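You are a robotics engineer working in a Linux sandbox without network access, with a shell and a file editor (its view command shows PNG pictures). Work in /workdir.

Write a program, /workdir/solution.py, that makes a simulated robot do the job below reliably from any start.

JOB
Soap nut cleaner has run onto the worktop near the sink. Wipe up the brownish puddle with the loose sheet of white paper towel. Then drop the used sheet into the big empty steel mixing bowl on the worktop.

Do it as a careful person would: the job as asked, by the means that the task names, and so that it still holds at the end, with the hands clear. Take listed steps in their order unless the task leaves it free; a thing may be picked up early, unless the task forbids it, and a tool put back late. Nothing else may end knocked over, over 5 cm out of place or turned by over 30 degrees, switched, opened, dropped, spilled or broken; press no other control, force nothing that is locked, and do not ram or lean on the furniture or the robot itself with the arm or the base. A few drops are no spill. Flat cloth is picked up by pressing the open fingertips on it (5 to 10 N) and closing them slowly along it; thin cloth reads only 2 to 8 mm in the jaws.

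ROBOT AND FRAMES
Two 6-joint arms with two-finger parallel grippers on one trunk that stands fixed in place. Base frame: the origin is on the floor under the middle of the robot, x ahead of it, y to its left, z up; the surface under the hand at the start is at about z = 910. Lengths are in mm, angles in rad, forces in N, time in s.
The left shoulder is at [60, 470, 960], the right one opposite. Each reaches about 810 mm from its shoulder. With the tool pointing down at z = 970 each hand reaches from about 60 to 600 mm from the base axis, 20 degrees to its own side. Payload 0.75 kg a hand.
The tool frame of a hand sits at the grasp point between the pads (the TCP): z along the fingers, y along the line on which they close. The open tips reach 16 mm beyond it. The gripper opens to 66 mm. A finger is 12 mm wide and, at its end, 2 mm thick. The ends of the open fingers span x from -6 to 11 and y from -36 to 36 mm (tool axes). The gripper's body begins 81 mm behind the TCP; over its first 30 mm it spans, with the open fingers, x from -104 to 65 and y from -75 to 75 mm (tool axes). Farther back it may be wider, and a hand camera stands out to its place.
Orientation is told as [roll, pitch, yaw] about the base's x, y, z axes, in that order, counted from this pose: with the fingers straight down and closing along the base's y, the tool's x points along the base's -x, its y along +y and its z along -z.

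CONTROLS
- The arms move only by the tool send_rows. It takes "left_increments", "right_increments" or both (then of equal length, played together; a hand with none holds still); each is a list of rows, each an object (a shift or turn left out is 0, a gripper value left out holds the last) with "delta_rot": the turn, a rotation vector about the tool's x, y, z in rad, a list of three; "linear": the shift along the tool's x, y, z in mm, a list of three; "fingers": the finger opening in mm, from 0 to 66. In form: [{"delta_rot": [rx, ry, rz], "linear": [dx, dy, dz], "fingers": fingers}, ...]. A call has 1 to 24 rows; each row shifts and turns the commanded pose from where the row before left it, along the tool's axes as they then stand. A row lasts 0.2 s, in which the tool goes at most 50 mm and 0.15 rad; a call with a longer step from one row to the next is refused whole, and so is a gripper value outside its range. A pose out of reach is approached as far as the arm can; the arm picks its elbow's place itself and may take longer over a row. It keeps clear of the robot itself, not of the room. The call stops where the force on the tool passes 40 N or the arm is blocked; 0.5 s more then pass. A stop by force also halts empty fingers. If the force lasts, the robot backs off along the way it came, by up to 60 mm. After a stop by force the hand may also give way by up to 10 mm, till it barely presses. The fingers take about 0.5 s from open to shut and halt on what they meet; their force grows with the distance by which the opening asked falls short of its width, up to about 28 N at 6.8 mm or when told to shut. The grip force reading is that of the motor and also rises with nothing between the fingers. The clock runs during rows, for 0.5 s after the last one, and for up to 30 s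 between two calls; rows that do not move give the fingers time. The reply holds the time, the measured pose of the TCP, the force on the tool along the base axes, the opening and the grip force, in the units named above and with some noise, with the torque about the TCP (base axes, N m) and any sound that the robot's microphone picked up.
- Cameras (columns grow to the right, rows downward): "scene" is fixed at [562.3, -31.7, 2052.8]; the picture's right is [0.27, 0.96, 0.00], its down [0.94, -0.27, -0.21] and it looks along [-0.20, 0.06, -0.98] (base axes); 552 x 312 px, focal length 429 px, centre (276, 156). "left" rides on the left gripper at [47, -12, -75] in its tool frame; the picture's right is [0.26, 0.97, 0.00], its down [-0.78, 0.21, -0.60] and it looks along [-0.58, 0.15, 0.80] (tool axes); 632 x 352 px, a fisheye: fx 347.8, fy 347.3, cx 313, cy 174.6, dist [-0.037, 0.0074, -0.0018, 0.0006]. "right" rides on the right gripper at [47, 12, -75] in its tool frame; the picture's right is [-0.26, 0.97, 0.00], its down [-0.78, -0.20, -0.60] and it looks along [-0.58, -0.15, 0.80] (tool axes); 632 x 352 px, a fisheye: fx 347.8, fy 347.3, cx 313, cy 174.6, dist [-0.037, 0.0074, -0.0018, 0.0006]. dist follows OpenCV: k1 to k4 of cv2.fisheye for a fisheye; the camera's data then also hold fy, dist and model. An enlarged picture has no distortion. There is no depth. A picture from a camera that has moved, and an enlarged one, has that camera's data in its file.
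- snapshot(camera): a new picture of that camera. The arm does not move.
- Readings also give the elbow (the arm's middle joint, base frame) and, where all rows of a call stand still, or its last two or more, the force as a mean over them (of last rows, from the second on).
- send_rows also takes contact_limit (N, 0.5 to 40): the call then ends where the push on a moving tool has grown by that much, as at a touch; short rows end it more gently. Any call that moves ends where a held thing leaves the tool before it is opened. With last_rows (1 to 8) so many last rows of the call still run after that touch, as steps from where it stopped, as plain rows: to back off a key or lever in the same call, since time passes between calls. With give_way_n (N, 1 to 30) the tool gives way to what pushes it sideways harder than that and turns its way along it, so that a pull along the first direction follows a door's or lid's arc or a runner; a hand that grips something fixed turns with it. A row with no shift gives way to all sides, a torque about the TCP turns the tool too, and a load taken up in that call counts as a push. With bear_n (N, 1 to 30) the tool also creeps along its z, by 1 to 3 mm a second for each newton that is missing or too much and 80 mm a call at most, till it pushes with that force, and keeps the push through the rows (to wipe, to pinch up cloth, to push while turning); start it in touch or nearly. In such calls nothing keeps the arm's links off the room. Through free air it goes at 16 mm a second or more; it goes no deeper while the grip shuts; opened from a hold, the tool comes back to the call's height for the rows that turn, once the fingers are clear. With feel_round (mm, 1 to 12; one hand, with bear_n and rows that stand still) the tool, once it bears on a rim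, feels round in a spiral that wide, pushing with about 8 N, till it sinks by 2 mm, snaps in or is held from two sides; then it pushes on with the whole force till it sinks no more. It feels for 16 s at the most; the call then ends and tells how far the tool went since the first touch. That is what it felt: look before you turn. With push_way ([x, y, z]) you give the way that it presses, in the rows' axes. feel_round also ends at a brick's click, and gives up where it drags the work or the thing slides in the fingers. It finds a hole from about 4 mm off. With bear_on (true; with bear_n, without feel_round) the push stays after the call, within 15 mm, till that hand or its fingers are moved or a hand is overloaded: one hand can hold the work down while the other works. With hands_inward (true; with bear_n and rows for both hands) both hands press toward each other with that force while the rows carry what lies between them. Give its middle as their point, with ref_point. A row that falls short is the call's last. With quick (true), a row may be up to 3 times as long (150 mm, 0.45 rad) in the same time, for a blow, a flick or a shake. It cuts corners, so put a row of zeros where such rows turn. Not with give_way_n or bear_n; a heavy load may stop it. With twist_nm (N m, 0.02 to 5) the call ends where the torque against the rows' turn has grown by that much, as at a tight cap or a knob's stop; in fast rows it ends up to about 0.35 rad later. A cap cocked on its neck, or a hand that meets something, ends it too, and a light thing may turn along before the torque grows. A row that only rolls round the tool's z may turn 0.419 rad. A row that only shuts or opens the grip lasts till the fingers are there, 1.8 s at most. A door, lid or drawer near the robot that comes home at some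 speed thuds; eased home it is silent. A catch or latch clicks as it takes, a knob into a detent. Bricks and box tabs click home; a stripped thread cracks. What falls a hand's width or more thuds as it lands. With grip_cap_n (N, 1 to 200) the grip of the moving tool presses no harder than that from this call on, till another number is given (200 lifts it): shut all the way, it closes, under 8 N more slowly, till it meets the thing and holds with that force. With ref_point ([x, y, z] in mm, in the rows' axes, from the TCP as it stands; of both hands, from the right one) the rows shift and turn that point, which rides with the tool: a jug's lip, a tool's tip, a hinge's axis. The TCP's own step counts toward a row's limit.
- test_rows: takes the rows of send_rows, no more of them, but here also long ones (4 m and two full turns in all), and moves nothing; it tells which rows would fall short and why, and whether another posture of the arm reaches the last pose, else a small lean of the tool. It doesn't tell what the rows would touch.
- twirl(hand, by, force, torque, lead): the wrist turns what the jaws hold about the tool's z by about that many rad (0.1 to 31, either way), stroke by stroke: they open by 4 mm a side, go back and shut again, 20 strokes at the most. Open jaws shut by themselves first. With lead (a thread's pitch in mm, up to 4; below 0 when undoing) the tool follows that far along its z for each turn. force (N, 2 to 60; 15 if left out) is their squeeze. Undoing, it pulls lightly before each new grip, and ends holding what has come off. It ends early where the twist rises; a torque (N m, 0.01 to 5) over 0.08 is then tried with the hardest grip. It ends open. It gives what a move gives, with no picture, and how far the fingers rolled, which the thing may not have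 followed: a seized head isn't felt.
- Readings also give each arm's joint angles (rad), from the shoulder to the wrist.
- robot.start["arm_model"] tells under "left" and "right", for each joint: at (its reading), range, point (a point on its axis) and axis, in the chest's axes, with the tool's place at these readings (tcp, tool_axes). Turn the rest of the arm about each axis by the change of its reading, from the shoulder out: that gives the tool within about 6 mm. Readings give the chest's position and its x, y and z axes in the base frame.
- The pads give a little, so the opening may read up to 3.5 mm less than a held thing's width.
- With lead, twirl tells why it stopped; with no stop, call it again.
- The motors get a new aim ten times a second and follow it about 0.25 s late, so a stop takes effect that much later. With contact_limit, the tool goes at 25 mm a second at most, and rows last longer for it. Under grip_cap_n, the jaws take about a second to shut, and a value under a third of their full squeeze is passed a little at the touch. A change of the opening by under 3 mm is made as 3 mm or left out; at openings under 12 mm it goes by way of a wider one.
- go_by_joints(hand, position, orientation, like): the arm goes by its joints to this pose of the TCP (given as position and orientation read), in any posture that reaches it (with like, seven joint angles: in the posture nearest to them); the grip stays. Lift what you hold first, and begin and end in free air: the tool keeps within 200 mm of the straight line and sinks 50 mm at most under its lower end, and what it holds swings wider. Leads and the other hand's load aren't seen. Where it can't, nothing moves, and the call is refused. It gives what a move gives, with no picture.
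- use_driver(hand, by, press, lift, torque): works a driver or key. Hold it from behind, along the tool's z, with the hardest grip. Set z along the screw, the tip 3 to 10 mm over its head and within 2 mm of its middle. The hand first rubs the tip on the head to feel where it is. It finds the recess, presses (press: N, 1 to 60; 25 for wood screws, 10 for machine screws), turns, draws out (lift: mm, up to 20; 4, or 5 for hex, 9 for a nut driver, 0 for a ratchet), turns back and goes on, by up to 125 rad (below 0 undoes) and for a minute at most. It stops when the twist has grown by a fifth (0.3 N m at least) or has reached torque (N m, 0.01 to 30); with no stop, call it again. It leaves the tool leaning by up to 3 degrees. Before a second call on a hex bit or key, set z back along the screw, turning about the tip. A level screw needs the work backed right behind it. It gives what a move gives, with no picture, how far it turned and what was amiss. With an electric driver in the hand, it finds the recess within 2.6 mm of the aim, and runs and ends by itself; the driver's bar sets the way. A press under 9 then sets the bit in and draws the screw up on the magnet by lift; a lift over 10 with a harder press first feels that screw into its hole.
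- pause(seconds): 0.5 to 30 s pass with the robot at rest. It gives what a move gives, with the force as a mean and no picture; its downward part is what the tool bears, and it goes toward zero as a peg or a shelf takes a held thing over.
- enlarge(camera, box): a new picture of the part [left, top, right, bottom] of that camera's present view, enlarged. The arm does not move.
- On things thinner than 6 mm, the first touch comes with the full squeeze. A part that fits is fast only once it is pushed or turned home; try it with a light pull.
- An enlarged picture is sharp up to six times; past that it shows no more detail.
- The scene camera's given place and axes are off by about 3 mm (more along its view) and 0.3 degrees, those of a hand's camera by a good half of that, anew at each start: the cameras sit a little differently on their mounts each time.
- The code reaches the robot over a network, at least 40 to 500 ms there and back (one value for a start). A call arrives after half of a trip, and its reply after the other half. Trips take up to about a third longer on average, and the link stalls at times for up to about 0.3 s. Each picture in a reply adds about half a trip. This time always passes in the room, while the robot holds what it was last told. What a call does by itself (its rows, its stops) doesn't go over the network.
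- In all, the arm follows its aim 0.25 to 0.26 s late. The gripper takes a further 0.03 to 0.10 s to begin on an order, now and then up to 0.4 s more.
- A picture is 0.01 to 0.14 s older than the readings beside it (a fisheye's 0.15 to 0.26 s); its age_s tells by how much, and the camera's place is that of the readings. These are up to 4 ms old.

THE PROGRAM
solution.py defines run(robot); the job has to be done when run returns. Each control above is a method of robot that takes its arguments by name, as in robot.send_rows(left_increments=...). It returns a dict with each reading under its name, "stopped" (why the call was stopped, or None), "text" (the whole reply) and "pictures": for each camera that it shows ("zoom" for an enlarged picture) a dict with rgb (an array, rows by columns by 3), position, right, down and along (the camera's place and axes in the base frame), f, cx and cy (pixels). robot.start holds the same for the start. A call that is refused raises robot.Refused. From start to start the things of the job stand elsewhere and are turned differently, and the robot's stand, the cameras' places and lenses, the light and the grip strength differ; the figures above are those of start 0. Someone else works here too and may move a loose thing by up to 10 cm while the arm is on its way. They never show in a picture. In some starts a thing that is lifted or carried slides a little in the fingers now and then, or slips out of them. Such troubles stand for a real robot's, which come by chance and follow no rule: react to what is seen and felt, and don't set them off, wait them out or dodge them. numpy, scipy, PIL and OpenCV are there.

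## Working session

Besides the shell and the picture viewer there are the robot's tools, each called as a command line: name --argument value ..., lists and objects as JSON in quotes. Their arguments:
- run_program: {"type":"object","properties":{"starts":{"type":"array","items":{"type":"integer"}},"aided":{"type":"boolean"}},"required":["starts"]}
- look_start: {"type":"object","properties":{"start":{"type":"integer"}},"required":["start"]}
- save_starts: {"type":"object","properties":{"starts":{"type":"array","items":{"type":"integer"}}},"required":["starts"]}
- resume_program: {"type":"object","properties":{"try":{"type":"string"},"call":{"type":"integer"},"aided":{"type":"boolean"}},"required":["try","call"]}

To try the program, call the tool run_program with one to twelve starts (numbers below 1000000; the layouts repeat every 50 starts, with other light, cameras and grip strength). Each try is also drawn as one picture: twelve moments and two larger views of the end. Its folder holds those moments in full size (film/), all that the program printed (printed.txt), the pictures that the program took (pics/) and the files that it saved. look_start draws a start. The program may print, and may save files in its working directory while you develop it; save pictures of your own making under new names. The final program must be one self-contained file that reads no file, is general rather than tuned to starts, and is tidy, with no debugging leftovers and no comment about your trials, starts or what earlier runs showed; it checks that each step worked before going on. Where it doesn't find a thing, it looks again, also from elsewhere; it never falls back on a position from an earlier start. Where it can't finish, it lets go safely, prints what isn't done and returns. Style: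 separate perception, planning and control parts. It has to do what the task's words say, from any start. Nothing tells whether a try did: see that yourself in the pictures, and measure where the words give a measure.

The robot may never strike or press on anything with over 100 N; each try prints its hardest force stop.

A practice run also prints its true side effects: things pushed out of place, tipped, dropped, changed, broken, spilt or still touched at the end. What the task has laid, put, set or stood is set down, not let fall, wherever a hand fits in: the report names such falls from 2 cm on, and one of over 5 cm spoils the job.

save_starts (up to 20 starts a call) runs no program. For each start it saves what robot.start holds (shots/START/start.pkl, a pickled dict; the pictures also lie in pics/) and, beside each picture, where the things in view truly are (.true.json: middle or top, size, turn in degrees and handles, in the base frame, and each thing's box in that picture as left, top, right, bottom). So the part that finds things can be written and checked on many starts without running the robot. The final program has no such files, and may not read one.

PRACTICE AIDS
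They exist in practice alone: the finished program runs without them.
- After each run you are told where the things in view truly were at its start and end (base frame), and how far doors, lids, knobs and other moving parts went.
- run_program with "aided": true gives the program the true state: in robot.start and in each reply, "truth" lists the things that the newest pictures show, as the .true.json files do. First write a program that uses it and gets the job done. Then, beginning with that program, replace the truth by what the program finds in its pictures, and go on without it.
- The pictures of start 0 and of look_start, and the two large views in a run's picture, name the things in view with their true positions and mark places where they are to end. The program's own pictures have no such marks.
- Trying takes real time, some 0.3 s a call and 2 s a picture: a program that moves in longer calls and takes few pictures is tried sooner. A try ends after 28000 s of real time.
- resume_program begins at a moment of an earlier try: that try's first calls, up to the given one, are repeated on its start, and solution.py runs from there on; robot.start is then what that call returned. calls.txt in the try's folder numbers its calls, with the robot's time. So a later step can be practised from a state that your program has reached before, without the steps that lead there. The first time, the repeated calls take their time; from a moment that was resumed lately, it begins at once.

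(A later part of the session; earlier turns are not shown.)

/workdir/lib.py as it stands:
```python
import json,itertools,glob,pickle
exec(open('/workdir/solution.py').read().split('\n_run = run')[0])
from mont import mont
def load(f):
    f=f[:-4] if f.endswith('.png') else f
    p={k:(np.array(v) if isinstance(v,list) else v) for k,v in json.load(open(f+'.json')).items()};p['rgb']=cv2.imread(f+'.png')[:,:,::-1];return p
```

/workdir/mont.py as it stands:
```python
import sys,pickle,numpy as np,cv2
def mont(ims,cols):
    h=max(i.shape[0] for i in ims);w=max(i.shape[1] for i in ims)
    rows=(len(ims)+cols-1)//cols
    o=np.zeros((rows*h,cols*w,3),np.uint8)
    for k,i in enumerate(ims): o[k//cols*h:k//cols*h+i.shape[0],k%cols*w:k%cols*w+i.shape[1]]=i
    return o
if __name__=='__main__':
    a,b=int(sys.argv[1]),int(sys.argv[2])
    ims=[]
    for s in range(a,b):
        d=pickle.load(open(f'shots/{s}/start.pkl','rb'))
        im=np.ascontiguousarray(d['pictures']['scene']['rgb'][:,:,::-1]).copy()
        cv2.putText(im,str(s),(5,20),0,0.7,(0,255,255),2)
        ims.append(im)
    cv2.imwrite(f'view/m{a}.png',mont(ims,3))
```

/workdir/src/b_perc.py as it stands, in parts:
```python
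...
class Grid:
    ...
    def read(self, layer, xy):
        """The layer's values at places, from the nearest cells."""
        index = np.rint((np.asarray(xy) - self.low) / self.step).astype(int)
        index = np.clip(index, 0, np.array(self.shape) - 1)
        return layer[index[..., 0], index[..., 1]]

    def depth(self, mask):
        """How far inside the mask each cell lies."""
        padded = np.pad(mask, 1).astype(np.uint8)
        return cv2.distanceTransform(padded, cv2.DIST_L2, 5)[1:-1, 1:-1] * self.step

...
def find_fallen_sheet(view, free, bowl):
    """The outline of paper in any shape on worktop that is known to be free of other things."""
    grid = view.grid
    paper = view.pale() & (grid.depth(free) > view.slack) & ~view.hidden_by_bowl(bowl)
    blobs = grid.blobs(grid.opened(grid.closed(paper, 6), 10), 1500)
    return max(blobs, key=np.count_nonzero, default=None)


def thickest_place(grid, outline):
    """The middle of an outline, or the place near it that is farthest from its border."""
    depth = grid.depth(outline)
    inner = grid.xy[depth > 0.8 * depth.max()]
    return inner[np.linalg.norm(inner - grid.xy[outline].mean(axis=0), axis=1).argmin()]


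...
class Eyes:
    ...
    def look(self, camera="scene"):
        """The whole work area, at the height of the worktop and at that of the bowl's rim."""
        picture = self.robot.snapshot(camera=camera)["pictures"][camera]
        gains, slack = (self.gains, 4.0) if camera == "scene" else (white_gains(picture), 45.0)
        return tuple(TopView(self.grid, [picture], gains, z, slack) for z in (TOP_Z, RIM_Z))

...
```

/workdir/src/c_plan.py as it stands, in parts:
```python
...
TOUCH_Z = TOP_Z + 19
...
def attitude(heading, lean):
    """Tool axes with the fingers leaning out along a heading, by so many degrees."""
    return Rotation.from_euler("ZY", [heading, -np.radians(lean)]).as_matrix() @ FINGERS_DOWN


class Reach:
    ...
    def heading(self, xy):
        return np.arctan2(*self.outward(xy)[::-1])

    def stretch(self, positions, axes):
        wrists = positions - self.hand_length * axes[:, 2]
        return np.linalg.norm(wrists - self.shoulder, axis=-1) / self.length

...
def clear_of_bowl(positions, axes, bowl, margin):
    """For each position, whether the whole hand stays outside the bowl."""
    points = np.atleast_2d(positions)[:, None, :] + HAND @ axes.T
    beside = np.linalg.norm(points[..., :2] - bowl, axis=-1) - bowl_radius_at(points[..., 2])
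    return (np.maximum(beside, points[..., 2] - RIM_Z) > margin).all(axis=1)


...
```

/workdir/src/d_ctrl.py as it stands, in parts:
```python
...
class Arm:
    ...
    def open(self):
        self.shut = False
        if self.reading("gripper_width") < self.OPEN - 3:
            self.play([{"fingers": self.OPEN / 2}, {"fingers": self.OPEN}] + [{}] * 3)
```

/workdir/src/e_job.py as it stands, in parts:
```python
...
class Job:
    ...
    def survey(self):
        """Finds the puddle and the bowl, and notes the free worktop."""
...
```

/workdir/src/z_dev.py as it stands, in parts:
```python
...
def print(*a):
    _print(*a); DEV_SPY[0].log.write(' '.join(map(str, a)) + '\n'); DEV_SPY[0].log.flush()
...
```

run_program --starts '[17,12,13,14,16,18,50,57]'

```text
start 17: the program ran to its end; ended at 169 s after 86 calls; force stops 0; side effects: none; picture: runs/016_start17/film.png
truly, at the start (base frame, mm): paper towel middle [655.0, 184.0, 914.0], its own corners [[535.0, 284.0, 910.0], [547.0, 73.0, 914.0], [772.0, 84.0, 911.0], [759.0, 303.0, 910.0]], 96% lying open; steel mixing bowl middle [373.0, -177.0, 972.0], turned -7.0 degrees; whipping disc middle [547.0, -393.0, 942.0], turned to -0.0 degrees (shut 0.0, open 360.0); blender foot middle [624.0, -393.0, 941.0], turned -90.0 degrees; soap nut middle [591.0, -665.0, 923.0], turned -90.0 degrees; soap nut middle [603.0, -652.0, 923.0], turned -90.0 degrees; soap nut middle [625.0, -650.0, 923.0], turned -90.0 degrees; soap nut middle [611.0, -673.0, 923.0], turned -90.0 degrees; soap nut dish middle [630.0, -660.0, 925.0], turned -90.0 degrees
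truly, at the end (base frame, mm): paper towel middle [367.0, -200.0, 951.0], its own corners [[330.0, -144.0, 930.0], [322.0, -199.0, 962.0], [351.0, -201.0, 920.0], [376.0, -187.0, 942.0]], 17% lying open; steel mixing bowl middle [373.0, -177.0, 972.0], turned -7.0 degrees; whipping disc middle [547.0, -393.0, 942.0], turned to -0.0 degrees (shut 0.0, open 360.0); blender foot middle [624.0, -393.0, 941.0], turned -90.0 degrees; soap nut middle [591.0, -665.0, 923.0], turned -90.0 degrees; soap nut middle [603.0, -652.0, 923.0], turned -90.0 degrees; soap nut middle [625.0, -650.0, 923.0], turned -90.0 degrees; soap nut middle [611.0, -673.0, 923.0], turned -90.0 degrees
truly, parts that move: whipping disc turns from 0 (shut) to 360 (open) degrees: -0 at the start, -0 to -0 on the way, -0 at the end; spray bottle trigger turns from 0 (shut) to 20 (open) degrees: -0 at the start, -0 to -0 on the way, -0 at the end; top drawer slides from 0 (shut) to 635 (open) mm: 0 at the start, 0 to 0 on the way, 0 at the end; second drawer slides from 0 (shut) to 635 (open) mm: 0 at the start, 0 to 0 on the way, 0 at the end
FAULT short130
puddle at [397.  48.], bowl at [ 380. -180.]
pinching the sheet at [664. 186.] with the left hand
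after 1 passes, 1060 mm2 of liquid are left
after 2 passes, 0 mm2 of liquid are left
injected slip at [ 323.  -63. 1280.]
trouble: the sheet has left the fingers
paper in the bowl: 5372 mm2, on its rim: True, on the worktop: False
plucking the sheet off the rim at [326. -62.] with the right hand
paper in the bowl: 20203 mm2, on its rim: False, on the worktop: False
done: the worktop is dry and the sheet lies in the steel bowl

start 12: the program ran to its end; ended at 134 s after 73 calls; force stops 0; side effects: none; picture: runs/016_start12/film.png
truly, at the start (base frame, mm): paper towel middle [605.0, 234.0, 914.0], its own corners [[485.0, 334.0, 910.0], [497.0, 123.0, 914.0], [722.0, 134.0, 911.0], [709.0, 353.0, 910.0]], 96% lying open; steel mixing bowl middle [345.0, -124.0, 972.0], turned -1.0 degrees; whipping disc middle [497.0, -343.0, 942.0], turned to -0.0 degrees (shut 0.0, open 360.0); soap nut middle [541.0, -615.0, 923.0], turned -90.0 degrees; soap nut middle [553.0, -602.0, 923.0], turned -90.0 degrees; blender foot middle [574.0, -343.0, 941.0], turned -90.0 degrees; soap nut middle [561.0, -623.0, 923.0], turned -90.0 degrees; soap nut middle [575.0, -600.0, 923.0], turned -90.0 degrees; soap nut middle [551.0, -641.0, 922.0], turned -90.0 degrees; soap nut dish middle [580.0, -610.0, 925.0], turned -90.0 degrees; soap nut middle [586.0, -613.0, 923.0], turned -90.0 degrees; soap nut middle [603.0, -591.0, 923.0], turned -90.0 degrees; soap nut middle [576.0, -648.0, 922.0], turned -90.0 degrees; soap nut middle [591.0, -634.0, 923.0], turned -90.0 degrees; soap nut middle [626.0, -598.0, 923.0], turned -90.0 degrees
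truly, at the end (base frame, mm): paper towel middle [355.0, -74.0, 937.0], its own corners [[309.0, -50.0, 958.0], [336.0, -49.0, 942.0], [334.0, -134.0, 914.0], [403.0, -76.0, 939.0]], 16% lying open; steel mixing bowl middle [345.0, -124.0, 972.0], turned -1.0 degrees; whipping disc middle [497.0, -343.0, 942.0], turned to -0.0 degrees (shut 0.0, open 360.0); soap nut middle [541.0, -615.0, 923.0], turned -90.0 degrees; soap nut middle [553.0, -602.0, 923.0], turned -90.0 degrees; blender foot middle [574.0, -343.0, 941.0], turned -90.0 degrees; soap nut middle [561.0, -623.0, 923.0], turned -90.0 degrees; soap nut middle [575.0, -600.0, 923.0], turned -90.0 degrees; soap nut middle [551.0, -641.0, 922.0], turned -90.0 degrees; soap nut dish middle [580.0, -610.0, 925.0], turned -90.0 degrees; soap nut middle [586.0, -613.0, 923.0], turned -90.0 degrees; soap nut middle [603.0, -591.0, 923.0], turned -90.0 degrees; soap nut middle [576.0, -648.0, 922.0], turned -90.0 degrees; soap nut middle [591.0, -634.0, 923.0], turned -90.0 degrees; soap nut middle [626.0, -598.0, 923.0], turned -90.0 degrees
truly, parts that move: whipping disc turns from 0 (shut) to 360 (open) degrees: -0 at the start, -0 to -0 on the way, -0 at the end; spray bottle trigger turns from 0 (shut) to 20 (open) degrees: -0 at the start, -0 to -0 on the way, -0 at the end; top drawer slides from 0 (shut) to 635 (open) mm: 0 at the start, 0 to 0 on the way, 0 at the end
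FAULT carry100
puddle at [341.  95.], bowl at [ 348. -126.]
pinching the sheet at [604. 238.] with the left hand
after 1 passes, 364 mm2 of liquid are left
after 2 passes, 0 mm2 of liquid are left
injected slip at [ 347.  -26. 1295.]
trouble: the sheet has left the fingers
paper in the bowl: 6293 mm2, on its rim: False, on the worktop: False
done: the worktop is dry and the sheet lies in the steel bowl

start 13: the program ran to its end; ended at 177 s after 84 calls; force stops 0; side effects: none; picture: runs/016_start13/film.png
truly, at the start (base frame, mm): paper towel middle [605.0, 234.0, 914.0], its own corners [[485.0, 334.0, 910.0], [497.0, 123.0, 914.0], [722.0, 134.0, 911.0], [709.0, 353.0, 910.0]], 96% lying open; steel mixing bowl middle [336.0, -154.0, 972.0], turned -2.0 degrees; whipping disc middle [497.0, -343.0, 942.0], turned to -0.0 degrees (shut 0.0, open 360.0); soap nut middle [541.0, -615.0, 923.0], turned -90.0 degrees; soap nut middle [553.0, -602.0, 923.0], turned -90.0 degrees; blender foot middle [574.0, -343.0, 941.0], turned -90.0 degrees; soap nut middle [561.0, -623.0, 923.0], turned -90.0 degrees; soap nut middle [575.0, -600.0, 923.0], turned -90.0 degrees; soap nut middle [551.0, -641.0, 922.0], turned -90.0 degrees; soap nut dish middle [580.0, -610.0, 925.0], turned -90.0 degrees; soap nut middle [586.0, -613.0, 923.0], turned -90.0 degrees; soap nut middle [603.0, -591.0, 923.0], turned -90.0 degrees; soap nut middle [576.0, -648.0, 922.0], turned -90.0 degrees; soap nut middle [591.0, -634.0, 923.0], turned -90.0 degrees; soap nut middle [626.0, -598.0, 923.0], turned -90.0 degrees
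truly, at the end (base frame, mm): paper towel middle [317.0, -170.0, 940.0], its own corners [[305.0, -115.0, 914.0], [308.0, -156.0, 929.0], [352.0, -208.0, 914.0], [341.0, -176.0, 942.0]], 17% lying open; steel mixing bowl middle [336.0, -154.0, 972.0], turned -2.0 degrees; whipping disc middle [497.0, -343.0, 942.0], turned to -0.0 degrees (shut 0.0, open 360.0); soap nut middle [541.0, -615.0, 923.0], turned -90.0 degrees; soap nut middle [553.0, -602.0, 923.0], turned -90.0 degrees; blender foot middle [574.0, -343.0, 941.0], turned -90.0 degrees; soap nut middle [561.0, -623.0, 923.0], turned -90.0 degrees; soap nut middle [575.0, -600.0, 923.0], turned -90.0 degrees; soap nut middle [551.0, -641.0, 922.0], turned -90.0 degrees; soap nut dish middle [580.0, -610.0, 925.0], turned -90.0 degrees; soap nut middle [586.0, -613.0, 923.0], turned -90.0 degrees; soap nut middle [603.0, -591.0, 923.0], turned -90.0 degrees; soap nut middle [576.0, -648.0, 922.0], turned -90.0 degrees; soap nut middle [591.0, -634.0, 923.0], turned -90.0 degrees; soap nut middle [626.0, -598.0, 923.0], turned -90.0 degrees
truly, parts that move: whipping disc turns from 0 (shut) to 360 (open) degrees: -0 at the start, -0 to -0 on the way, -0 at the end; spray bottle trigger turns from 0 (shut) to 20 (open) degrees: -0 at the start, -0 to -0 on the way, -0 at the end; top drawer slides from 0 (shut) to 635 (open) mm: 0 at the start, 0 to 0 on the way, 0 at the end
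FAULT carry130
puddle at [343.  97.], bowl at [ 340. -160.]
pinching the sheet at [610. 236.] with the left hand
after 1 passes, 420 mm2 of liquid are left
after 2 passes, 0 mm2 of liquid are left
injected slip at [ 341.  -30. 1295.]
trouble: the sheet has left the fingers
paper in the bowl: 3789 mm2, on its rim: True, on the worktop: True
plucking the sheet off the rim at [346. -30.] with the right hand
paper in the bowl: 7592 mm2, on its rim: False, on the worktop: False
done: the worktop is dry and the sheet lies in the steel bowl

start 14: the program ran to its end; ended at 198 s after 86 calls; force stops 0; side effects: none; picture: runs/016_start14/film.png
truly, at the start (base frame, mm): paper towel middle [605.0, 234.0, 914.0], its own corners [[485.0, 334.0, 910.0], [497.0, 123.0, 914.0], [722.0, 134.0, 911.0], [709.0, 353.0, 910.0]], 96% lying open; steel mixing bowl middle [338.0, -188.0, 972.0], turned -2.0 degrees; whipping disc middle [497.0, -343.0, 942.0], turned to -0.0 degrees (shut 0.0, open 360.0); soap nut middle [541.0, -615.0, 923.0], turned -90.0 degrees; soap nut middle [553.0, -602.0, 923.0], turned -90.0 degrees; blender foot middle [574.0, -343.0, 941.0], turned -90.0 degrees; soap nut middle [561.0, -623.0, 923.0], turned -90.0 degrees; soap nut middle [575.0, -600.0, 923.0], turned -90.0 degrees; soap nut middle [551.0, -641.0, 922.0], turned -90.0 degrees; soap nut dish middle [580.0, -610.0, 925.0], turned -90.0 degrees; soap nut middle [586.0, -613.0, 923.0], turned -90.0 degrees; soap nut middle [603.0, -591.0, 923.0], turned -90.0 degrees; soap nut middle [576.0, -648.0, 922.0], turned -90.0 degrees; soap nut middle [591.0, -634.0, 923.0], turned -90.0 degrees; soap nut middle [626.0, -598.0, 923.0], turned -90.0 degrees
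truly, at the end (base frame, mm): paper towel middle [396.0, -21.0, 926.0], its own corners [[330.0, -20.0, 922.0], [374.0, -19.0, 948.0], [495.0, 17.0, 918.0], [402.0, -66.0, 910.0]], 25% lying open; steel mixing bowl middle [338.0, -188.0, 972.0], turned -2.0 degrees; whipping disc middle [497.0, -343.0, 942.0], turned to -0.0 degrees (shut 0.0, open 360.0); soap nut middle [541.0, -615.0, 923.0], turned -90.0 degrees; soap nut middle [553.0, -602.0, 923.0], turned -90.0 degrees; blender foot middle [574.0, -343.0, 941.0], turned -90.0 degrees; soap nut middle [561.0, -623.0, 923.0], turned -90.0 degrees; soap nut middle [575.0, -600.0, 923.0], turned -90.0 degrees; soap nut middle [551.0, -641.0, 922.0], turned -90.0 degrees; soap nut dish middle [580.0, -610.0, 925.0], turned -90.0 degrees; soap nut middle [586.0, -613.0, 923.0], turned -90.0 degrees; soap nut middle [603.0, -591.0, 923.0], turned -90.0 degrees; soap nut middle [576.0, -648.0, 922.0], turned -90.0 degrees; soap nut middle [591.0, -634.0, 923.0], turned -90.0 degrees; soap nut middle [626.0, -598.0, 923.0], turned -90.0 degrees
truly, parts that move: whipping disc turns from 0 (shut) to 360 (open) degrees: -0 at the start, -0 to -0 on the way, -0 at the end; spray bottle trigger turns from 0 (shut) to 20 (open) degrees: -0 at the start, -0 to -0 on the way, -0 at the end; top drawer slides from 0 (shut) to 635 (open) mm: 0 at the start, 0 to 0 on the way, 0 at the end; second drawer slides from 0 (shut) to 635 (open) mm: 0 at the start, 0 to 0 on the way, 0 at the end
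FAULT carry160
puddle at [345.  98.], bowl at [ 340. -188.]
pinching the sheet at [612. 234.] with the left hand
after 1 passes, 872 mm2 of liquid are left
after 2 passes, 107 mm2 of liquid are left
after 3 passes, 0 mm2 of liquid are left
injected slip at [ 341.  -28. 1295.]
trouble: the sheet has left the fingers
paper in the bowl: 0 mm2, on its rim: False, on the worktop: True
stopping: the sheet lies where the hand cannot get at it
not done: the sheet is not in the steel bowl

start 16: the program ran to its end; ended at 202 s after 105 calls; force stops 0; side effects: none; picture: runs/016_start16/film.png
truly, at the start (base frame, mm): paper towel middle [605.0, 234.0, 914.0], its own corners [[485.0, 334.0, 910.0], [497.0, 123.0, 914.0], [722.0, 134.0, 911.0], [709.0, 353.0, 910.0]], 96% lying open; steel mixing bowl middle [332.0, -167.0, 972.0], turned -93.0 degrees; whipping disc middle [497.0, -343.0, 942.0], turned to -0.0 degrees (shut 0.0, open 360.0); soap nut middle [541.0, -615.0, 923.0], turned -90.0 degrees; soap nut middle [553.0, -602.0, 923.0], turned -90.0 degrees; blender foot middle [574.0, -343.0, 941.0], turned -90.0 degrees; soap nut middle [561.0, -623.0, 923.0], turned -90.0 degrees; soap nut middle [575.0, -600.0, 923.0], turned -90.0 degrees; soap nut middle [551.0, -641.0, 922.0], turned -90.0 degrees; soap nut dish middle [580.0, -610.0, 925.0], turned -90.0 degrees; soap nut middle [586.0, -613.0, 923.0], turned -90.0 degrees; soap nut middle [603.0, -591.0, 923.0], turned -90.0 degrees; soap nut middle [576.0, -648.0, 922.0], turned -90.0 degrees; soap nut middle [591.0, -634.0, 923.0], turned -90.0 degrees; soap nut middle [626.0, -598.0, 923.0], turned -90.0 degrees
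truly, at the end (base frame, mm): paper towel middle [322.0, -153.0, 929.0], its own corners [[287.0, -112.0, 971.0], [295.0, -134.0, 923.0], [317.0, -214.0, 914.0], [336.0, -172.0, 918.0]], 16% lying open; steel mixing bowl middle [332.0, -167.0, 972.0], turned -93.0 degrees; whipping disc middle [497.0, -343.0, 942.0], turned to -0.0 degrees (shut 0.0, open 360.0); soap nut middle [541.0, -615.0, 923.0], turned -90.0 degrees; soap nut middle [553.0, -602.0, 923.0], turned -90.0 degrees; blender foot middle [574.0, -343.0, 941.0], turned -90.0 degrees; soap nut middle [561.0, -623.0, 923.0], turned -90.0 degrees; soap nut middle [575.0, -600.0, 923.0], turned -90.0 degrees; soap nut middle [551.0, -641.0, 922.0], turned -90.0 degrees; soap nut dish middle [580.0, -610.0, 925.0], turned -90.0 degrees; soap nut middle [586.0, -613.0, 923.0], turned -90.0 degrees; soap nut middle [603.0, -591.0, 923.0], turned -90.0 degrees; soap nut middle [576.0, -648.0, 922.0], turned -90.0 degrees; soap nut middle [591.0, -634.0, 923.0], turned -90.0 degrees; soap nut middle [626.0, -598.0, 923.0], turned -90.0 degrees
truly, parts that move: whipping disc turns from 0 (shut) to 360 (open) degrees: -0 at the start, -0 to -0 on the way, -0 at the end; spray bottle trigger turns from 0 (shut) to 20 (open) degrees: -0 at the start, -0 to -0 on the way, -0 at the end; top drawer slides from 0 (shut) to 635 (open) mm: 0 at the start, 0 to 0 on the way, 0 at the end; second drawer slides from 0 (shut) to 635 (open) mm: 0 at the start, 0 to 0 on the way, 0 at the end
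FAULT carry200
puddle at [338.  97.], bowl at [ 326. -168.]
pinching the sheet at [606. 234.] with the left hand
after 1 passes, 439 mm2 of liquid are left
after 2 passes, 14 mm2 of liquid are left
after 3 passes, 0 mm2 of liquid are left
injected slip at [ 330.   32. 1295.]
trouble: the sheet has left the fingers
paper in the bowl: 0 mm2, on its rim: False, on the worktop: True
pinching the sheet at [338.  22.] with the left hand
paper in the bowl: 7376 mm2, on its rim: False, on the worktop: False
done: the worktop is dry and the sheet lies in the steel bowl

start 18: the program ran to its end; ended at 184 s after 100 calls; force stops 0; side effects: none; picture: runs/016_start18/film.png
truly, at the start (base frame, mm): paper towel middle [655.0, 184.0, 914.0], its own corners [[535.0, 284.0, 910.0], [547.0, 73.0, 914.0], [772.0, 84.0, 911.0], [759.0, 303.0, 910.0]], 96% lying open; steel mixing bowl middle [389.0, -173.0, 972.0], turned -178.0 degrees; whipping disc middle [547.0, -393.0, 942.0], turned to -0.0 degrees (shut 0.0, open 360.0); blender foot middle [624.0, -393.0, 941.0], turned -90.0 degrees; soap nut middle [591.0, -665.0, 923.0], turned -90.0 degrees; soap nut middle [603.0, -652.0, 923.0], turned -90.0 degrees; soap nut middle [625.0, -650.0, 923.0], turned -90.0 degrees; soap nut middle [611.0, -673.0, 923.0], turned -90.0 degrees; soap nut middle [601.0, -691.0, 922.0], turned -90.0 degrees; soap nut dish middle [630.0, -660.0, 925.0], turned -90.0 degrees
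truly, at the end (base frame, mm): paper towel middle [398.0, -174.0, 931.0], its own corners [[402.0, -114.0, 920.0], [373.0, -161.0, 914.0], [398.0, -244.0, 931.0], [431.0, -188.0, 930.0]], 15% lying open; steel mixing bowl middle [389.0, -173.0, 972.0], turned -178.0 degrees; whipping disc middle [547.0, -393.0, 942.0], turned to -0.0 degrees (shut 0.0, open 360.0); blender foot middle [624.0, -393.0, 941.0], turned -90.0 degrees; soap nut middle [591.0, -665.0, 923.0], turned -90.0 degrees; soap nut middle [603.0, -652.0, 923.0], turned -90.0 degrees; soap nut middle [625.0, -650.0, 923.0], turned -90.0 degrees; soap nut middle [611.0, -673.0, 923.0], turned -90.0 degrees; soap nut middle [601.0, -691.0, 922.0], turned -90.0 degrees; soap nut dish middle [630.0, -660.0, 925.0], turned -90.0 degrees
truly, parts that move: whipping disc turns from 0 (shut) to 360 (open) degrees: -0 at the start, -0 to -0 on the way, -0 at the end; spray bottle trigger turns from 0 (shut) to 20 (open) degrees: -0 at the start, -0 to -0 on the way, -0 at the end; top drawer slides from 0 (shut) to 635 (open) mm: 0 at the start, 0 to 0 on the way, 0 at the end; second drawer slides from 0 (shut) to 635 (open) mm: 0 at the start, 0 to 0 on the way, 0 at the end
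FAULT carry260
puddle at [393.  47.], bowl at [ 394. -174.]
pinching the sheet at [656. 184.] with the left hand
after 1 passes, 1013 mm2 of liquid are left
after 2 passes, 0 mm2 of liquid are left
injected slip at [ 394.   86. 1295.]
trouble: the sheet has left the fingers
paper in the bowl: 0 mm2, on its rim: False, on the worktop: True
pinching the sheet at [412.  86.] with the left hand
paper in the bowl: 6358 mm2, on its rim: False, on the worktop: False
done: the worktop is dry and the sheet lies in the steel bowl

start 50: the program ran to its end; ended at 424 s after 241 calls; force stops 0; side effects: none; picture: runs/016_start50/film.png
truly, at the start (base frame, mm): paper towel middle [655.0, 234.0, 914.0], its own corners [[535.0, 334.0, 910.0], [547.0, 123.0, 914.0], [772.0, 134.0, 911.0], [759.0, 353.0, 910.0]], 96% lying open; steel mixing bowl middle [380.0, -176.0, 972.0], turned 96.0 degrees; whipping disc middle [547.0, -343.0, 942.0], turned to -0.0 degrees (shut 0.0, open 360.0); soap nut middle [591.0, -615.0, 923.0], turned -90.0 degrees; soap nut middle [603.0, -602.0, 923.0], turned -90.0 degrees; soap nut middle [611.0, -623.0, 923.0], turned -90.0 degrees; blender foot middle [624.0, -343.0, 941.0], turned -90.0 degrees; soap nut middle [601.0, -641.0, 922.0], turned -90.0 degrees; soap nut middle [625.0, -600.0, 923.0], turned -90.0 degrees; soap nut dish middle [630.0, -610.0, 925.0], turned -90.0 degrees; soap nut middle [636.0, -613.0, 923.0], turned -90.0 degrees; soap nut middle [653.0, -591.0, 923.0], turned -90.0 degrees; soap nut middle [626.0, -648.0, 922.0], turned -90.0 degrees; soap nut middle [641.0, -634.0, 923.0], turned -90.0 degrees
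truly, at the end (base frame, mm): paper towel middle [370.0, -190.0, 940.0], its own corners [[312.0, -126.0, 942.0], [311.0, -173.0, 916.0], [451.0, -211.0, 992.0], [399.0, -170.0, 914.0]], 25% lying open; steel mixing bowl middle [368.0, -175.0, 972.0], turned 103.0 degrees; whipping disc middle [547.0, -343.0, 942.0], turned to -0.0 degrees (shut 0.0, open 360.0); soap nut middle [591.0, -615.0, 923.0], turned -90.0 degrees; soap nut middle [603.0, -602.0, 923.0], turned -90.0 degrees; blender foot middle [624.0, -343.0, 941.0], turned -90.0 degrees; soap nut middle [611.0, -623.0, 923.0], turned -90.0 degrees; soap nut middle [601.0, -641.0, 922.0], turned -90.0 degrees; soap nut middle [625.0, -600.0, 923.0], turned -90.0 degrees; soap nut dish middle [630.0, -610.0, 925.0], turned -90.0 degrees; soap nut middle [636.0, -613.0, 923.0], turned -90.0 degrees; soap nut middle [653.0, -591.0, 923.0], turned -90.0 degrees; soap nut middle [626.0, -648.0, 922.0], turned -90.0 degrees; soap nut middle [641.0, -634.0, 923.0], turned -90.0 degrees
truly, parts that move: whipping disc turns from 0 (shut) to 360 (open) degrees: -0 at the start, -0 to -0 on the way, -0 at the end; spray bottle trigger turns from 0 (shut) to 20 (open) degrees: -0 at the start, -0 to -0 on the way, -0 at the end; top drawer slides from 0 (shut) to 635 (open) mm: 0 at the start, 0 to 0 on the way, 0 at the end; second drawer slides from 0 (shut) to 635 (open) mm: 0 at the start, 0 to 0 on the way, 0 at the end; blender high speed button slides from 0 (shut) to 3 (open) mm: -0 at the start, -0 to -0 on the way, -0 at the end; blender low speed button slides from 0 (shut) to 3 (open) mm: -0 at the start, -0 to -0 on the way, -0 at the end
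fter 1 passes, 960 mm2 of liquid are left
after 2 passes, 0 mm2 of liquid are left
paper in the bowl: 16916 mm2, on its rim: True, on the worktop: True
trouble: the sheet does not lie in the bowl
paper in the bowl: 17428 mm2, on its rim: True, on the worktop: True
plucking the sheet off the rim at [ 506. -179.] with the right hand
trouble: the pinch caught nothing
paper in the bowl: 20922 mm2, on its rim: True, on the worktop: True
plucking the sheet off the rim at [ 247. -197.] with the right hand
trouble: the pinch caught nothing
paper in the bowl: 20553 mm2, on its rim: True, on the worktop: True
plucking the sheet off the rim at [ 247. -198.] with the right hand
trouble: the pinch caught nothing
paper in the bowl: 22042 mm2, on its rim: True, on the worktop: True
plucking the sheet off the rim at [ 247. -197.] with the right hand
trouble: the pinch caught nothing
paper in the bowl: 25472 mm2, on its rim: True, on the worktop: True
plucking the sheet off the rim at [ 246. -190.] with the right hand
trouble: the pinch caught nothing
paper in the bowl: 23925 mm2, on its rim: True, on the worktop: True
plucking the sheet off the rim at [ 247. -193.] with the right hand
trouble: the pinch caught nothing
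paper in the bowl: 18812 mm2, on its rim: True, on the worktop: True
plucking the sheet off the rim at [ 247. -198.] with the right hand
trouble: the pinch caught nothing
paper in the bowl: 16089 mm2, on its rim: True, on the worktop: True
plucking the sheet off the rim at [ 247. -193.] with the right hand
trouble: the pinch caught nothing
paper in the bowl: 21247 mm2, on its rim: True, on the worktop: True
plucking the sheet off the rim at [ 247. -199.] with the right hand
trouble: the pinch caught nothing
paper in the bowl: 20847 mm2, on its rim: True, on the worktop: True
plucking the sheet off the rim at [ 247. -200.] with the right hand
trouble: the pinch caught nothing
paper in the bowl: 21734 mm2, on its rim: True, on the worktop: True
plucking the sheet off the rim at [ 247. -200.] with the right hand
trouble: the pinch caught nothing
paper in the bowl: 22081 mm2, on its rim: True, on the worktop: True
plucking the sheet off the rim at [ 247. -199.] with the right hand
trouble: the pinch caught nothing
paper in the bowl: 18883 mm2, on its rim: True, on the worktop: True
plucking the sheet off the rim at [ 247. -199.] with the right hand
trouble: the pinch caught nothing
stopping: too many steps went wrong
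not done: the sheet is not in the steel bowl

start 57: the program ran to its end; ended at 154 s after 79 calls; force stops 0; side effects: none; picture: runs/016_start57/film.png
truly, at the start (base frame, mm): paper towel middle [605.0, 134.0, 914.0], its own corners [[485.0, 234.0, 910.0], [497.0, 23.0, 914.0], [722.0, 34.0, 911.0], [709.0, 253.0, 910.0]], 96% lying open; steel mixing bowl middle [326.0, -203.0, 972.0], turned 175.0 degrees; whipping disc middle [497.0, -443.0, 942.0], turned to -0.0 degrees (shut 0.0, open 360.0); blender foot middle [574.0, -443.0, 941.0], turned -90.0 degrees; soap nut middle [575.0, -700.0, 923.0], turned -90.0 degrees; soap nut dish middle [580.0, -710.0, 925.0], turned -90.0 degrees; soap nut middle [603.0, -691.0, 923.0], turned -90.0 degrees; soap nut middle [586.0, -713.0, 923.0], turned -90.0 degrees
truly, at the end (base frame, mm): paper towel middle [338.0, -200.0, 934.0], its own corners [[306.0, -176.0, 950.0], [344.0, -226.0, 918.0], [304.0, -256.0, 946.0], [354.0, -219.0, 917.0]], 20% lying open; steel mixing bowl middle [326.0, -203.0, 972.0], turned 175.0 degrees; whipping disc middle [497.0, -443.0, 942.0], turned to -0.0 degrees (shut 0.0, open 360.0); blender foot middle [574.0, -443.0, 941.0], turned -90.0 degrees; soap nut middle [575.0, -700.0, 923.0], turned -90.0 degrees; soap nut dish middle [580.0, -710.0, 925.0], turned -90.0 degrees; soap nut middle [586.0, -713.0, 923.0], turned -90.0 degrees; soap nut middle [603.0, -691.0, 923.0], turned -90.0 degrees
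truly, parts that move: whipping disc turns from 0 (shut) to 360 (open) degrees: -0 at the start, -0 to -0 on the way, -0 at the end; spray bottle trigger turns from 0 (shut) to 20 (open) degrees: -0 at the start, -0 to -0 on the way, -0 at the end; top drawer slides from 0 (shut) to 635 (open) mm: 0 at the start, 0 to 0 on the way, 0 at the end
FAULT carry145
puddle at [339.  -5.], bowl at [ 328. -210.]
pinching the sheet at [606. 134.] with the left hand
after 1 passes, 630 mm2 of liquid are left
after 2 passes, 0 mm2 of liquid are left
injected slip at [ 331.  -65. 1295.]
paper in the bowl: 13648 mm2, on its rim: False, on the worktop: False
done: the worktop is dry and the sheet lies in the steel bowl
```

```bash
cd /workdir; head -8 runs/016_start50/printed.txt; ls runs/016_start14/pics | grep png | tr '\n' ' '; echo; ls runs/016_start50/pics | grep png | head -40| tr '\n' ' '; python3 - <<'E'
import glob, cv2, numpy as np
def pick(rd, fs): return [cv2.resize(cv2.imread(f),(552,312)) for f in fs]
z14=sorted(glob.glob('runs/016_start14/pics/*.png'))
z50=sorted(glob.glob('runs/016_start50/pics/*.png'))
a=[f for f in z14 if 'scene' in f or 'zoom' in f or 'left' in f][-9:]
print(a)
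ims=pick('',a)
cv2.imwrite('view/a.png',np.vstack([np.hstack(ims[i:i+3]) for i in (0,3,6)]))
E
```

```text
FAULT blind
puddle at [378.  87.], bowl at [ 360. -184.]
pinching the sheet at [646. 214.] with the left hand
the bowl now stands at [ 376. -180.]
trouble: the bowl was moved
pinching the sheet at [648. 210.] with the left hand
after 1 passes, 960 mm2 of liquid are left
after 2 passes, 0 mm2 of liquid are left
000_left.png 000_right.png 000_scene.png 001_scene.png 002_zoom.png 003_zoom.png 004_scene.png 005_scene.png 007_scene.png 013_scene.png 024_scene.png 045_scene.png 046_zoom.png 047_zoom.png 049_scene.png 064_scene.png 065_zoom.png 066_zoom.png 068_scene.png 079_scene.png 080_zoom.png 081_zoom.png 091_scene.png 092_zoom.png 093_zoom.png 094_scene.png 095_scene.png 102_left.png 105_zoom.png 106_zoom.png 
000_left.png 000_right.png 000_scene.png 001_scene.png 002_scene.png 004_left.png 006_left.png 007_zoom.png 008_zoom.png 009_scene.png 010_scene.png 012_left.png 013_scene.png 015_scene.png 020_scene.png 021_scene.png 023_left.png 024_scene.png 026_scene.png 031_scene.png 041_scene.png 061_scene.png 062_zoom.png 063_zoom.png 064_zoom.png 065_zoom.png 067_scene.png 082_scene.png 083_zoom.png 084_zoom.png 085_zoom.png 086_zoom.png 090_scene.png 094_scene.png 100_scene.png 101_zoom.png 102_zoom.png 106_scene.png 107_zoom.png 108_zoom.png ['runs/016_start14/pics/081_zoom.png', 'runs/016_start14/pics/091_scene.png', 'runs/016_start14/pics/092_zoom.png', 'runs/016_start14/pics/093_zoom.png', 'runs/016_start14/pics/094_scene.png', 'runs/016_start14/pics/095_scene.png', 'runs/016_start14/pics/102_left.png', 'runs/016_start14/pics/105_zoom.png', 'runs/016_start14/pics/106_zoom.png']
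```

View /workdir/view/a.png

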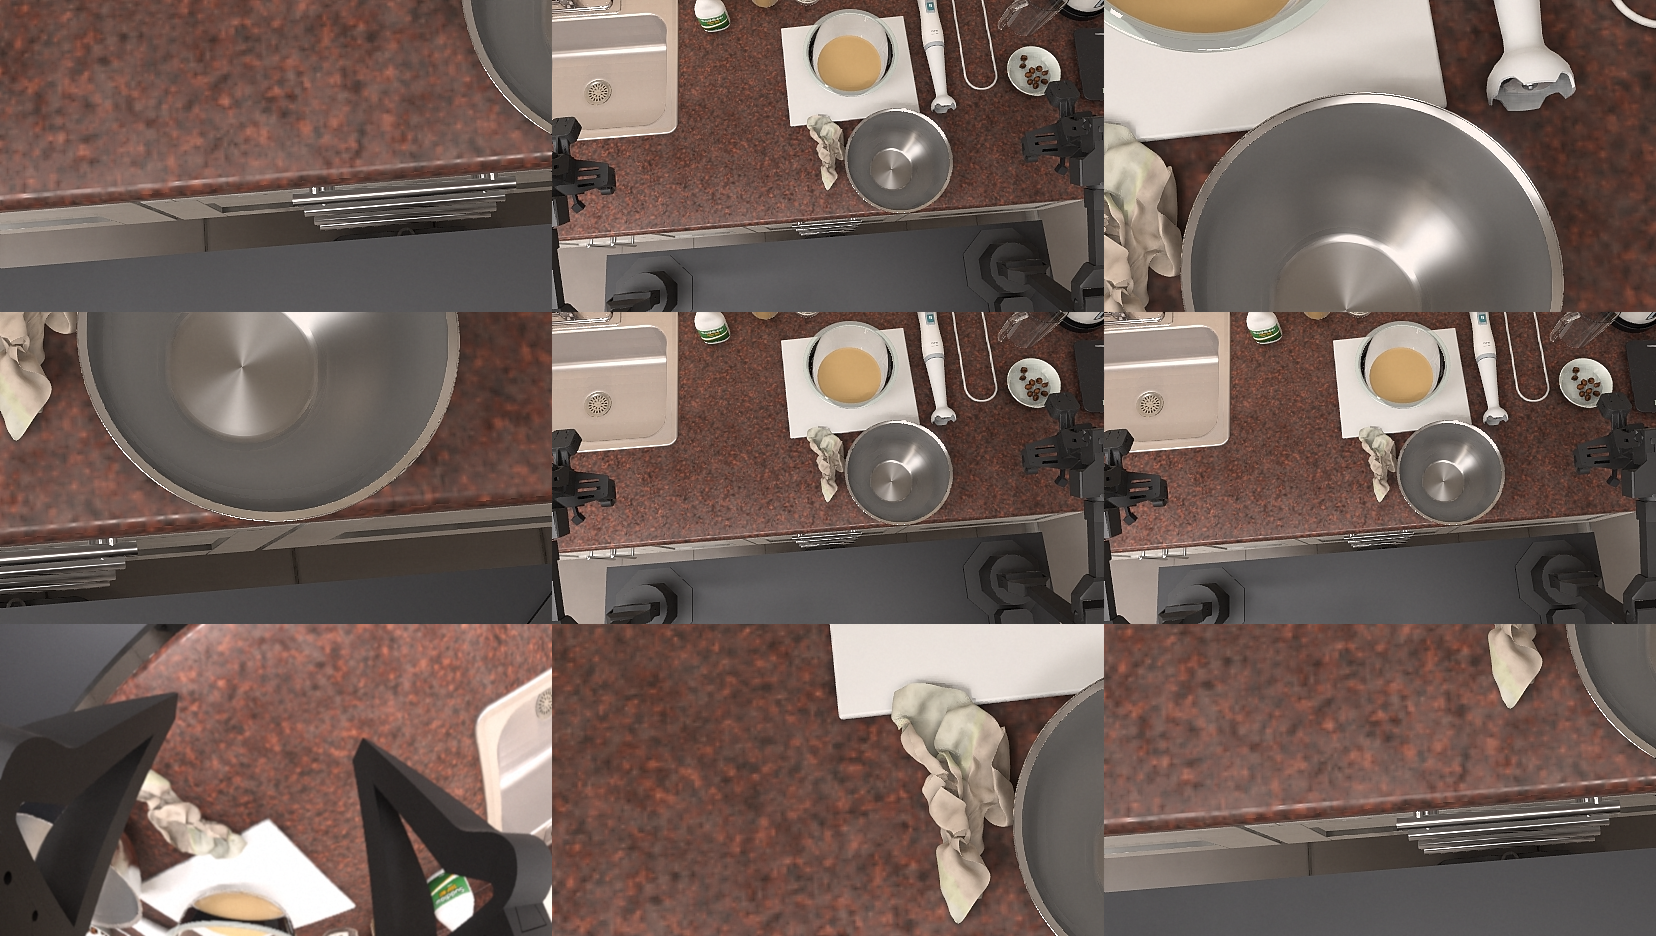

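View /workdir/runs/016_start50/film.png

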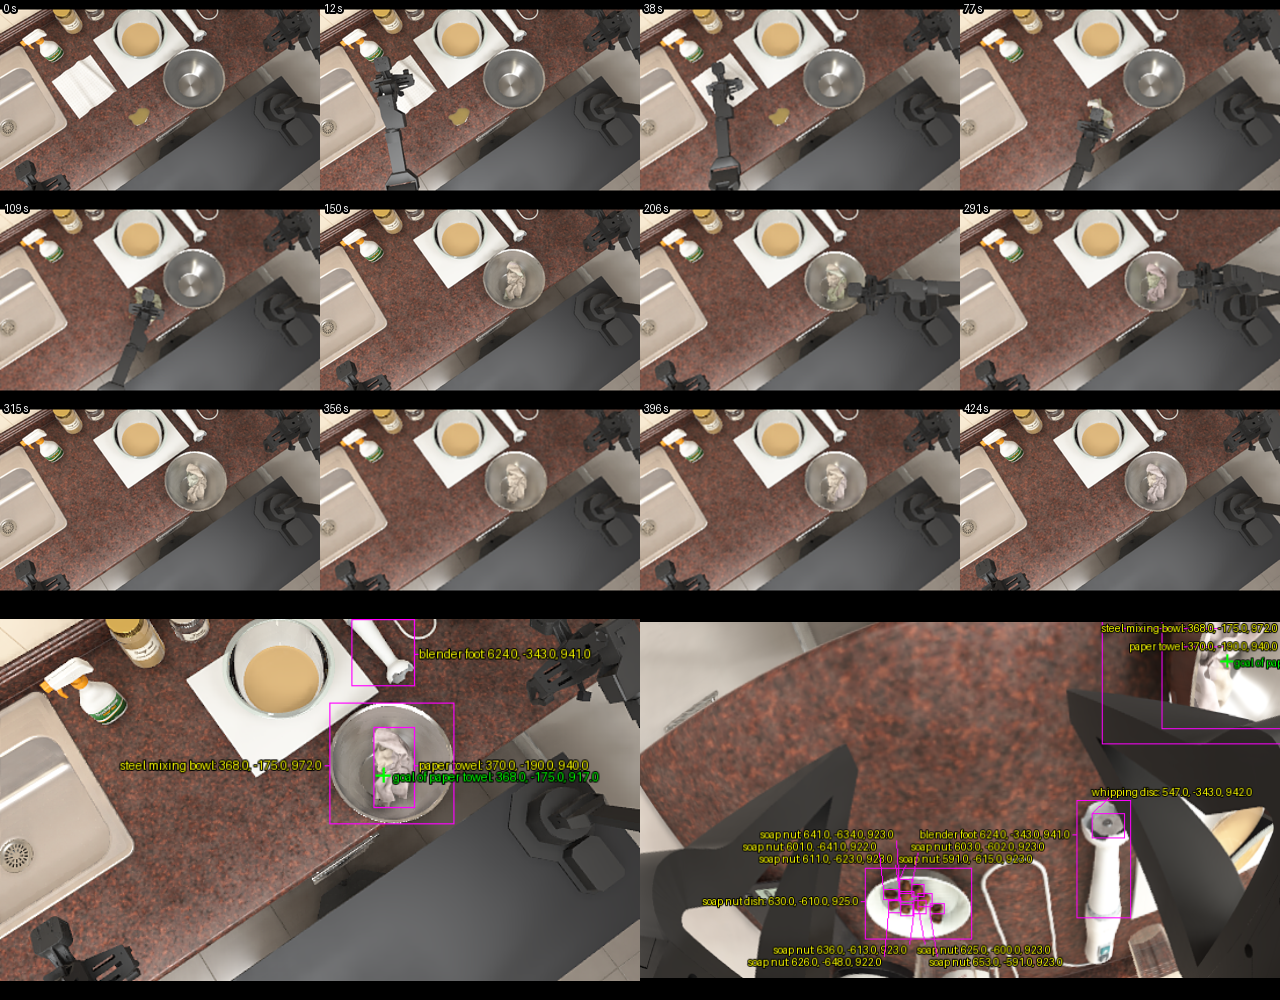

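```bash
cd /workdir && cat > t14.py <<'E'
from lib import *
s=14;rd='runs/016_start14'
d=pickle.load(open(f'shots/{s}/start.pkl','rb'));p=d['pictures']['scene'];cur=[p]
class Rb:
    start=d
    def snapshot(s,camera): return {'pictures':{'scene':cur[0]}}
    def enlarge(s,camera,box): return {'pictures':{'zoom':cur[0]}}
    def send_rows(s,**k): return d
j=Job(Rb());j.survey();cur[0]=load(rd+'/pics/095_scene');top,rim=j.eyes.look()
o=find_fallen_sheet(top,j.free,j.bowl);G=j.grid
im=cv2.cvtColor(top.lab,cv2.COLOR_LAB2BGR)*255;im[~j.free]*=0.5;im[o]=im[o]*0.6+(0,100,0)
cv2.imwrite('view/b.png',cv2.resize(im[::-1,::-1],None,fx=1.5,fy=1.5))
m=thickest_place(G,o);dep=G.depth(o);print(m,dep.max(),np.linalg.norm(m-j.bowl))
xy=np.vstack([m, G.xy[::3, ::3][dep[::3, ::3] > min(30, 0.4 * dep.max())]]);pl=np.column_stack([xy,np.full(len(xy),TOUCH_Z)])
for a in j.arms:
  r=a.reach
  for lean in (20,30,40,50):
    print(a.side,lean,[(sw,*(int(x.sum()) for x in (r.stretch(pl,ax)<=r.UTMOST,G.read(j.free,xy[:,None]+np.outer((-42,42),ax[:2,1])).all(1),clear_of_bowl(pl,ax,j.bowl,15)))) for sw in (0,-25,25,-50,50) for ax in [attitude(r.heading(m)+np.radians(sw),lean)]])
E
python3 t14.py; python3 - <<'E'
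import cv2, numpy as np
a=[cv2.resize(cv2.imread(f'/workdir/runs/016_start50/pics/{n}_zoom.png'),(552,312)) for n in ('007','008','101','102')]
b=cv2.imread('/workdir/view/b.png');b=cv2.resize(b,(1104,int(b.shape[0]*1104/b.shape[1])))
cv2.imwrite('/workdir/view/a.png',np.vstack([np.hstack(a[:2]),np.hstack(a[2:]),b]))
E
```

```text
puddle at [346.  98.], bowl at [ 340. -188.]
[412. -24.] 32.0 179.10890541790488
left 20 [(0, 94, 74, 7), (-25, 84, 71, 3), (25, 88, 79, 3), (-50, 45, 71, 1), (50, 52, 87, 0)]
left 30 [(0, 107, 74, 15), (-25, 107, 71, 38), (25, 107, 79, 3), (-50, 84, 71, 61), (50, 93, 87, 0)]
left 40 [(0, 107, 74, 40), (-25, 107, 71, 94), (25, 107, 79, 3), (-50, 101, 71, 106), (50, 107, 87, 0)]
left 50 [(0, 107, 74, 76), (-25, 107, 71, 107), (25, 107, 79, 6), (-50, 107, 71, 107), (50, 107, 87, 0)]
right 20 [(0, 107, 84, 0), (-25, 107, 101, 0), (25, 107, 71, 0), (-50, 104, 90, 0), (50, 102, 71, 0)]
right 30 [(0, 107, 84, 0), (-25, 107, 101, 0), (25, 107, 71, 0), (-50, 107, 90, 0), (50, 107, 71, 0)]
right 40 [(0, 107, 84, 0), (-25, 107, 101, 0), (25, 107, 71, 0), (-50, 107, 90, 0), (50, 107, 71, 0)]
right 50 [(0, 107, 84, 0), (-25, 107, 101, 0), (25, 107, 71, 0), (-50, 107, 90, 0), (50, 107, 71, 0)][ WARN:0@0.796] global loadsave.cpp:1063 imwrite_ Unsupported depth image for selected encoder is fallbacked to CV_8U.
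```

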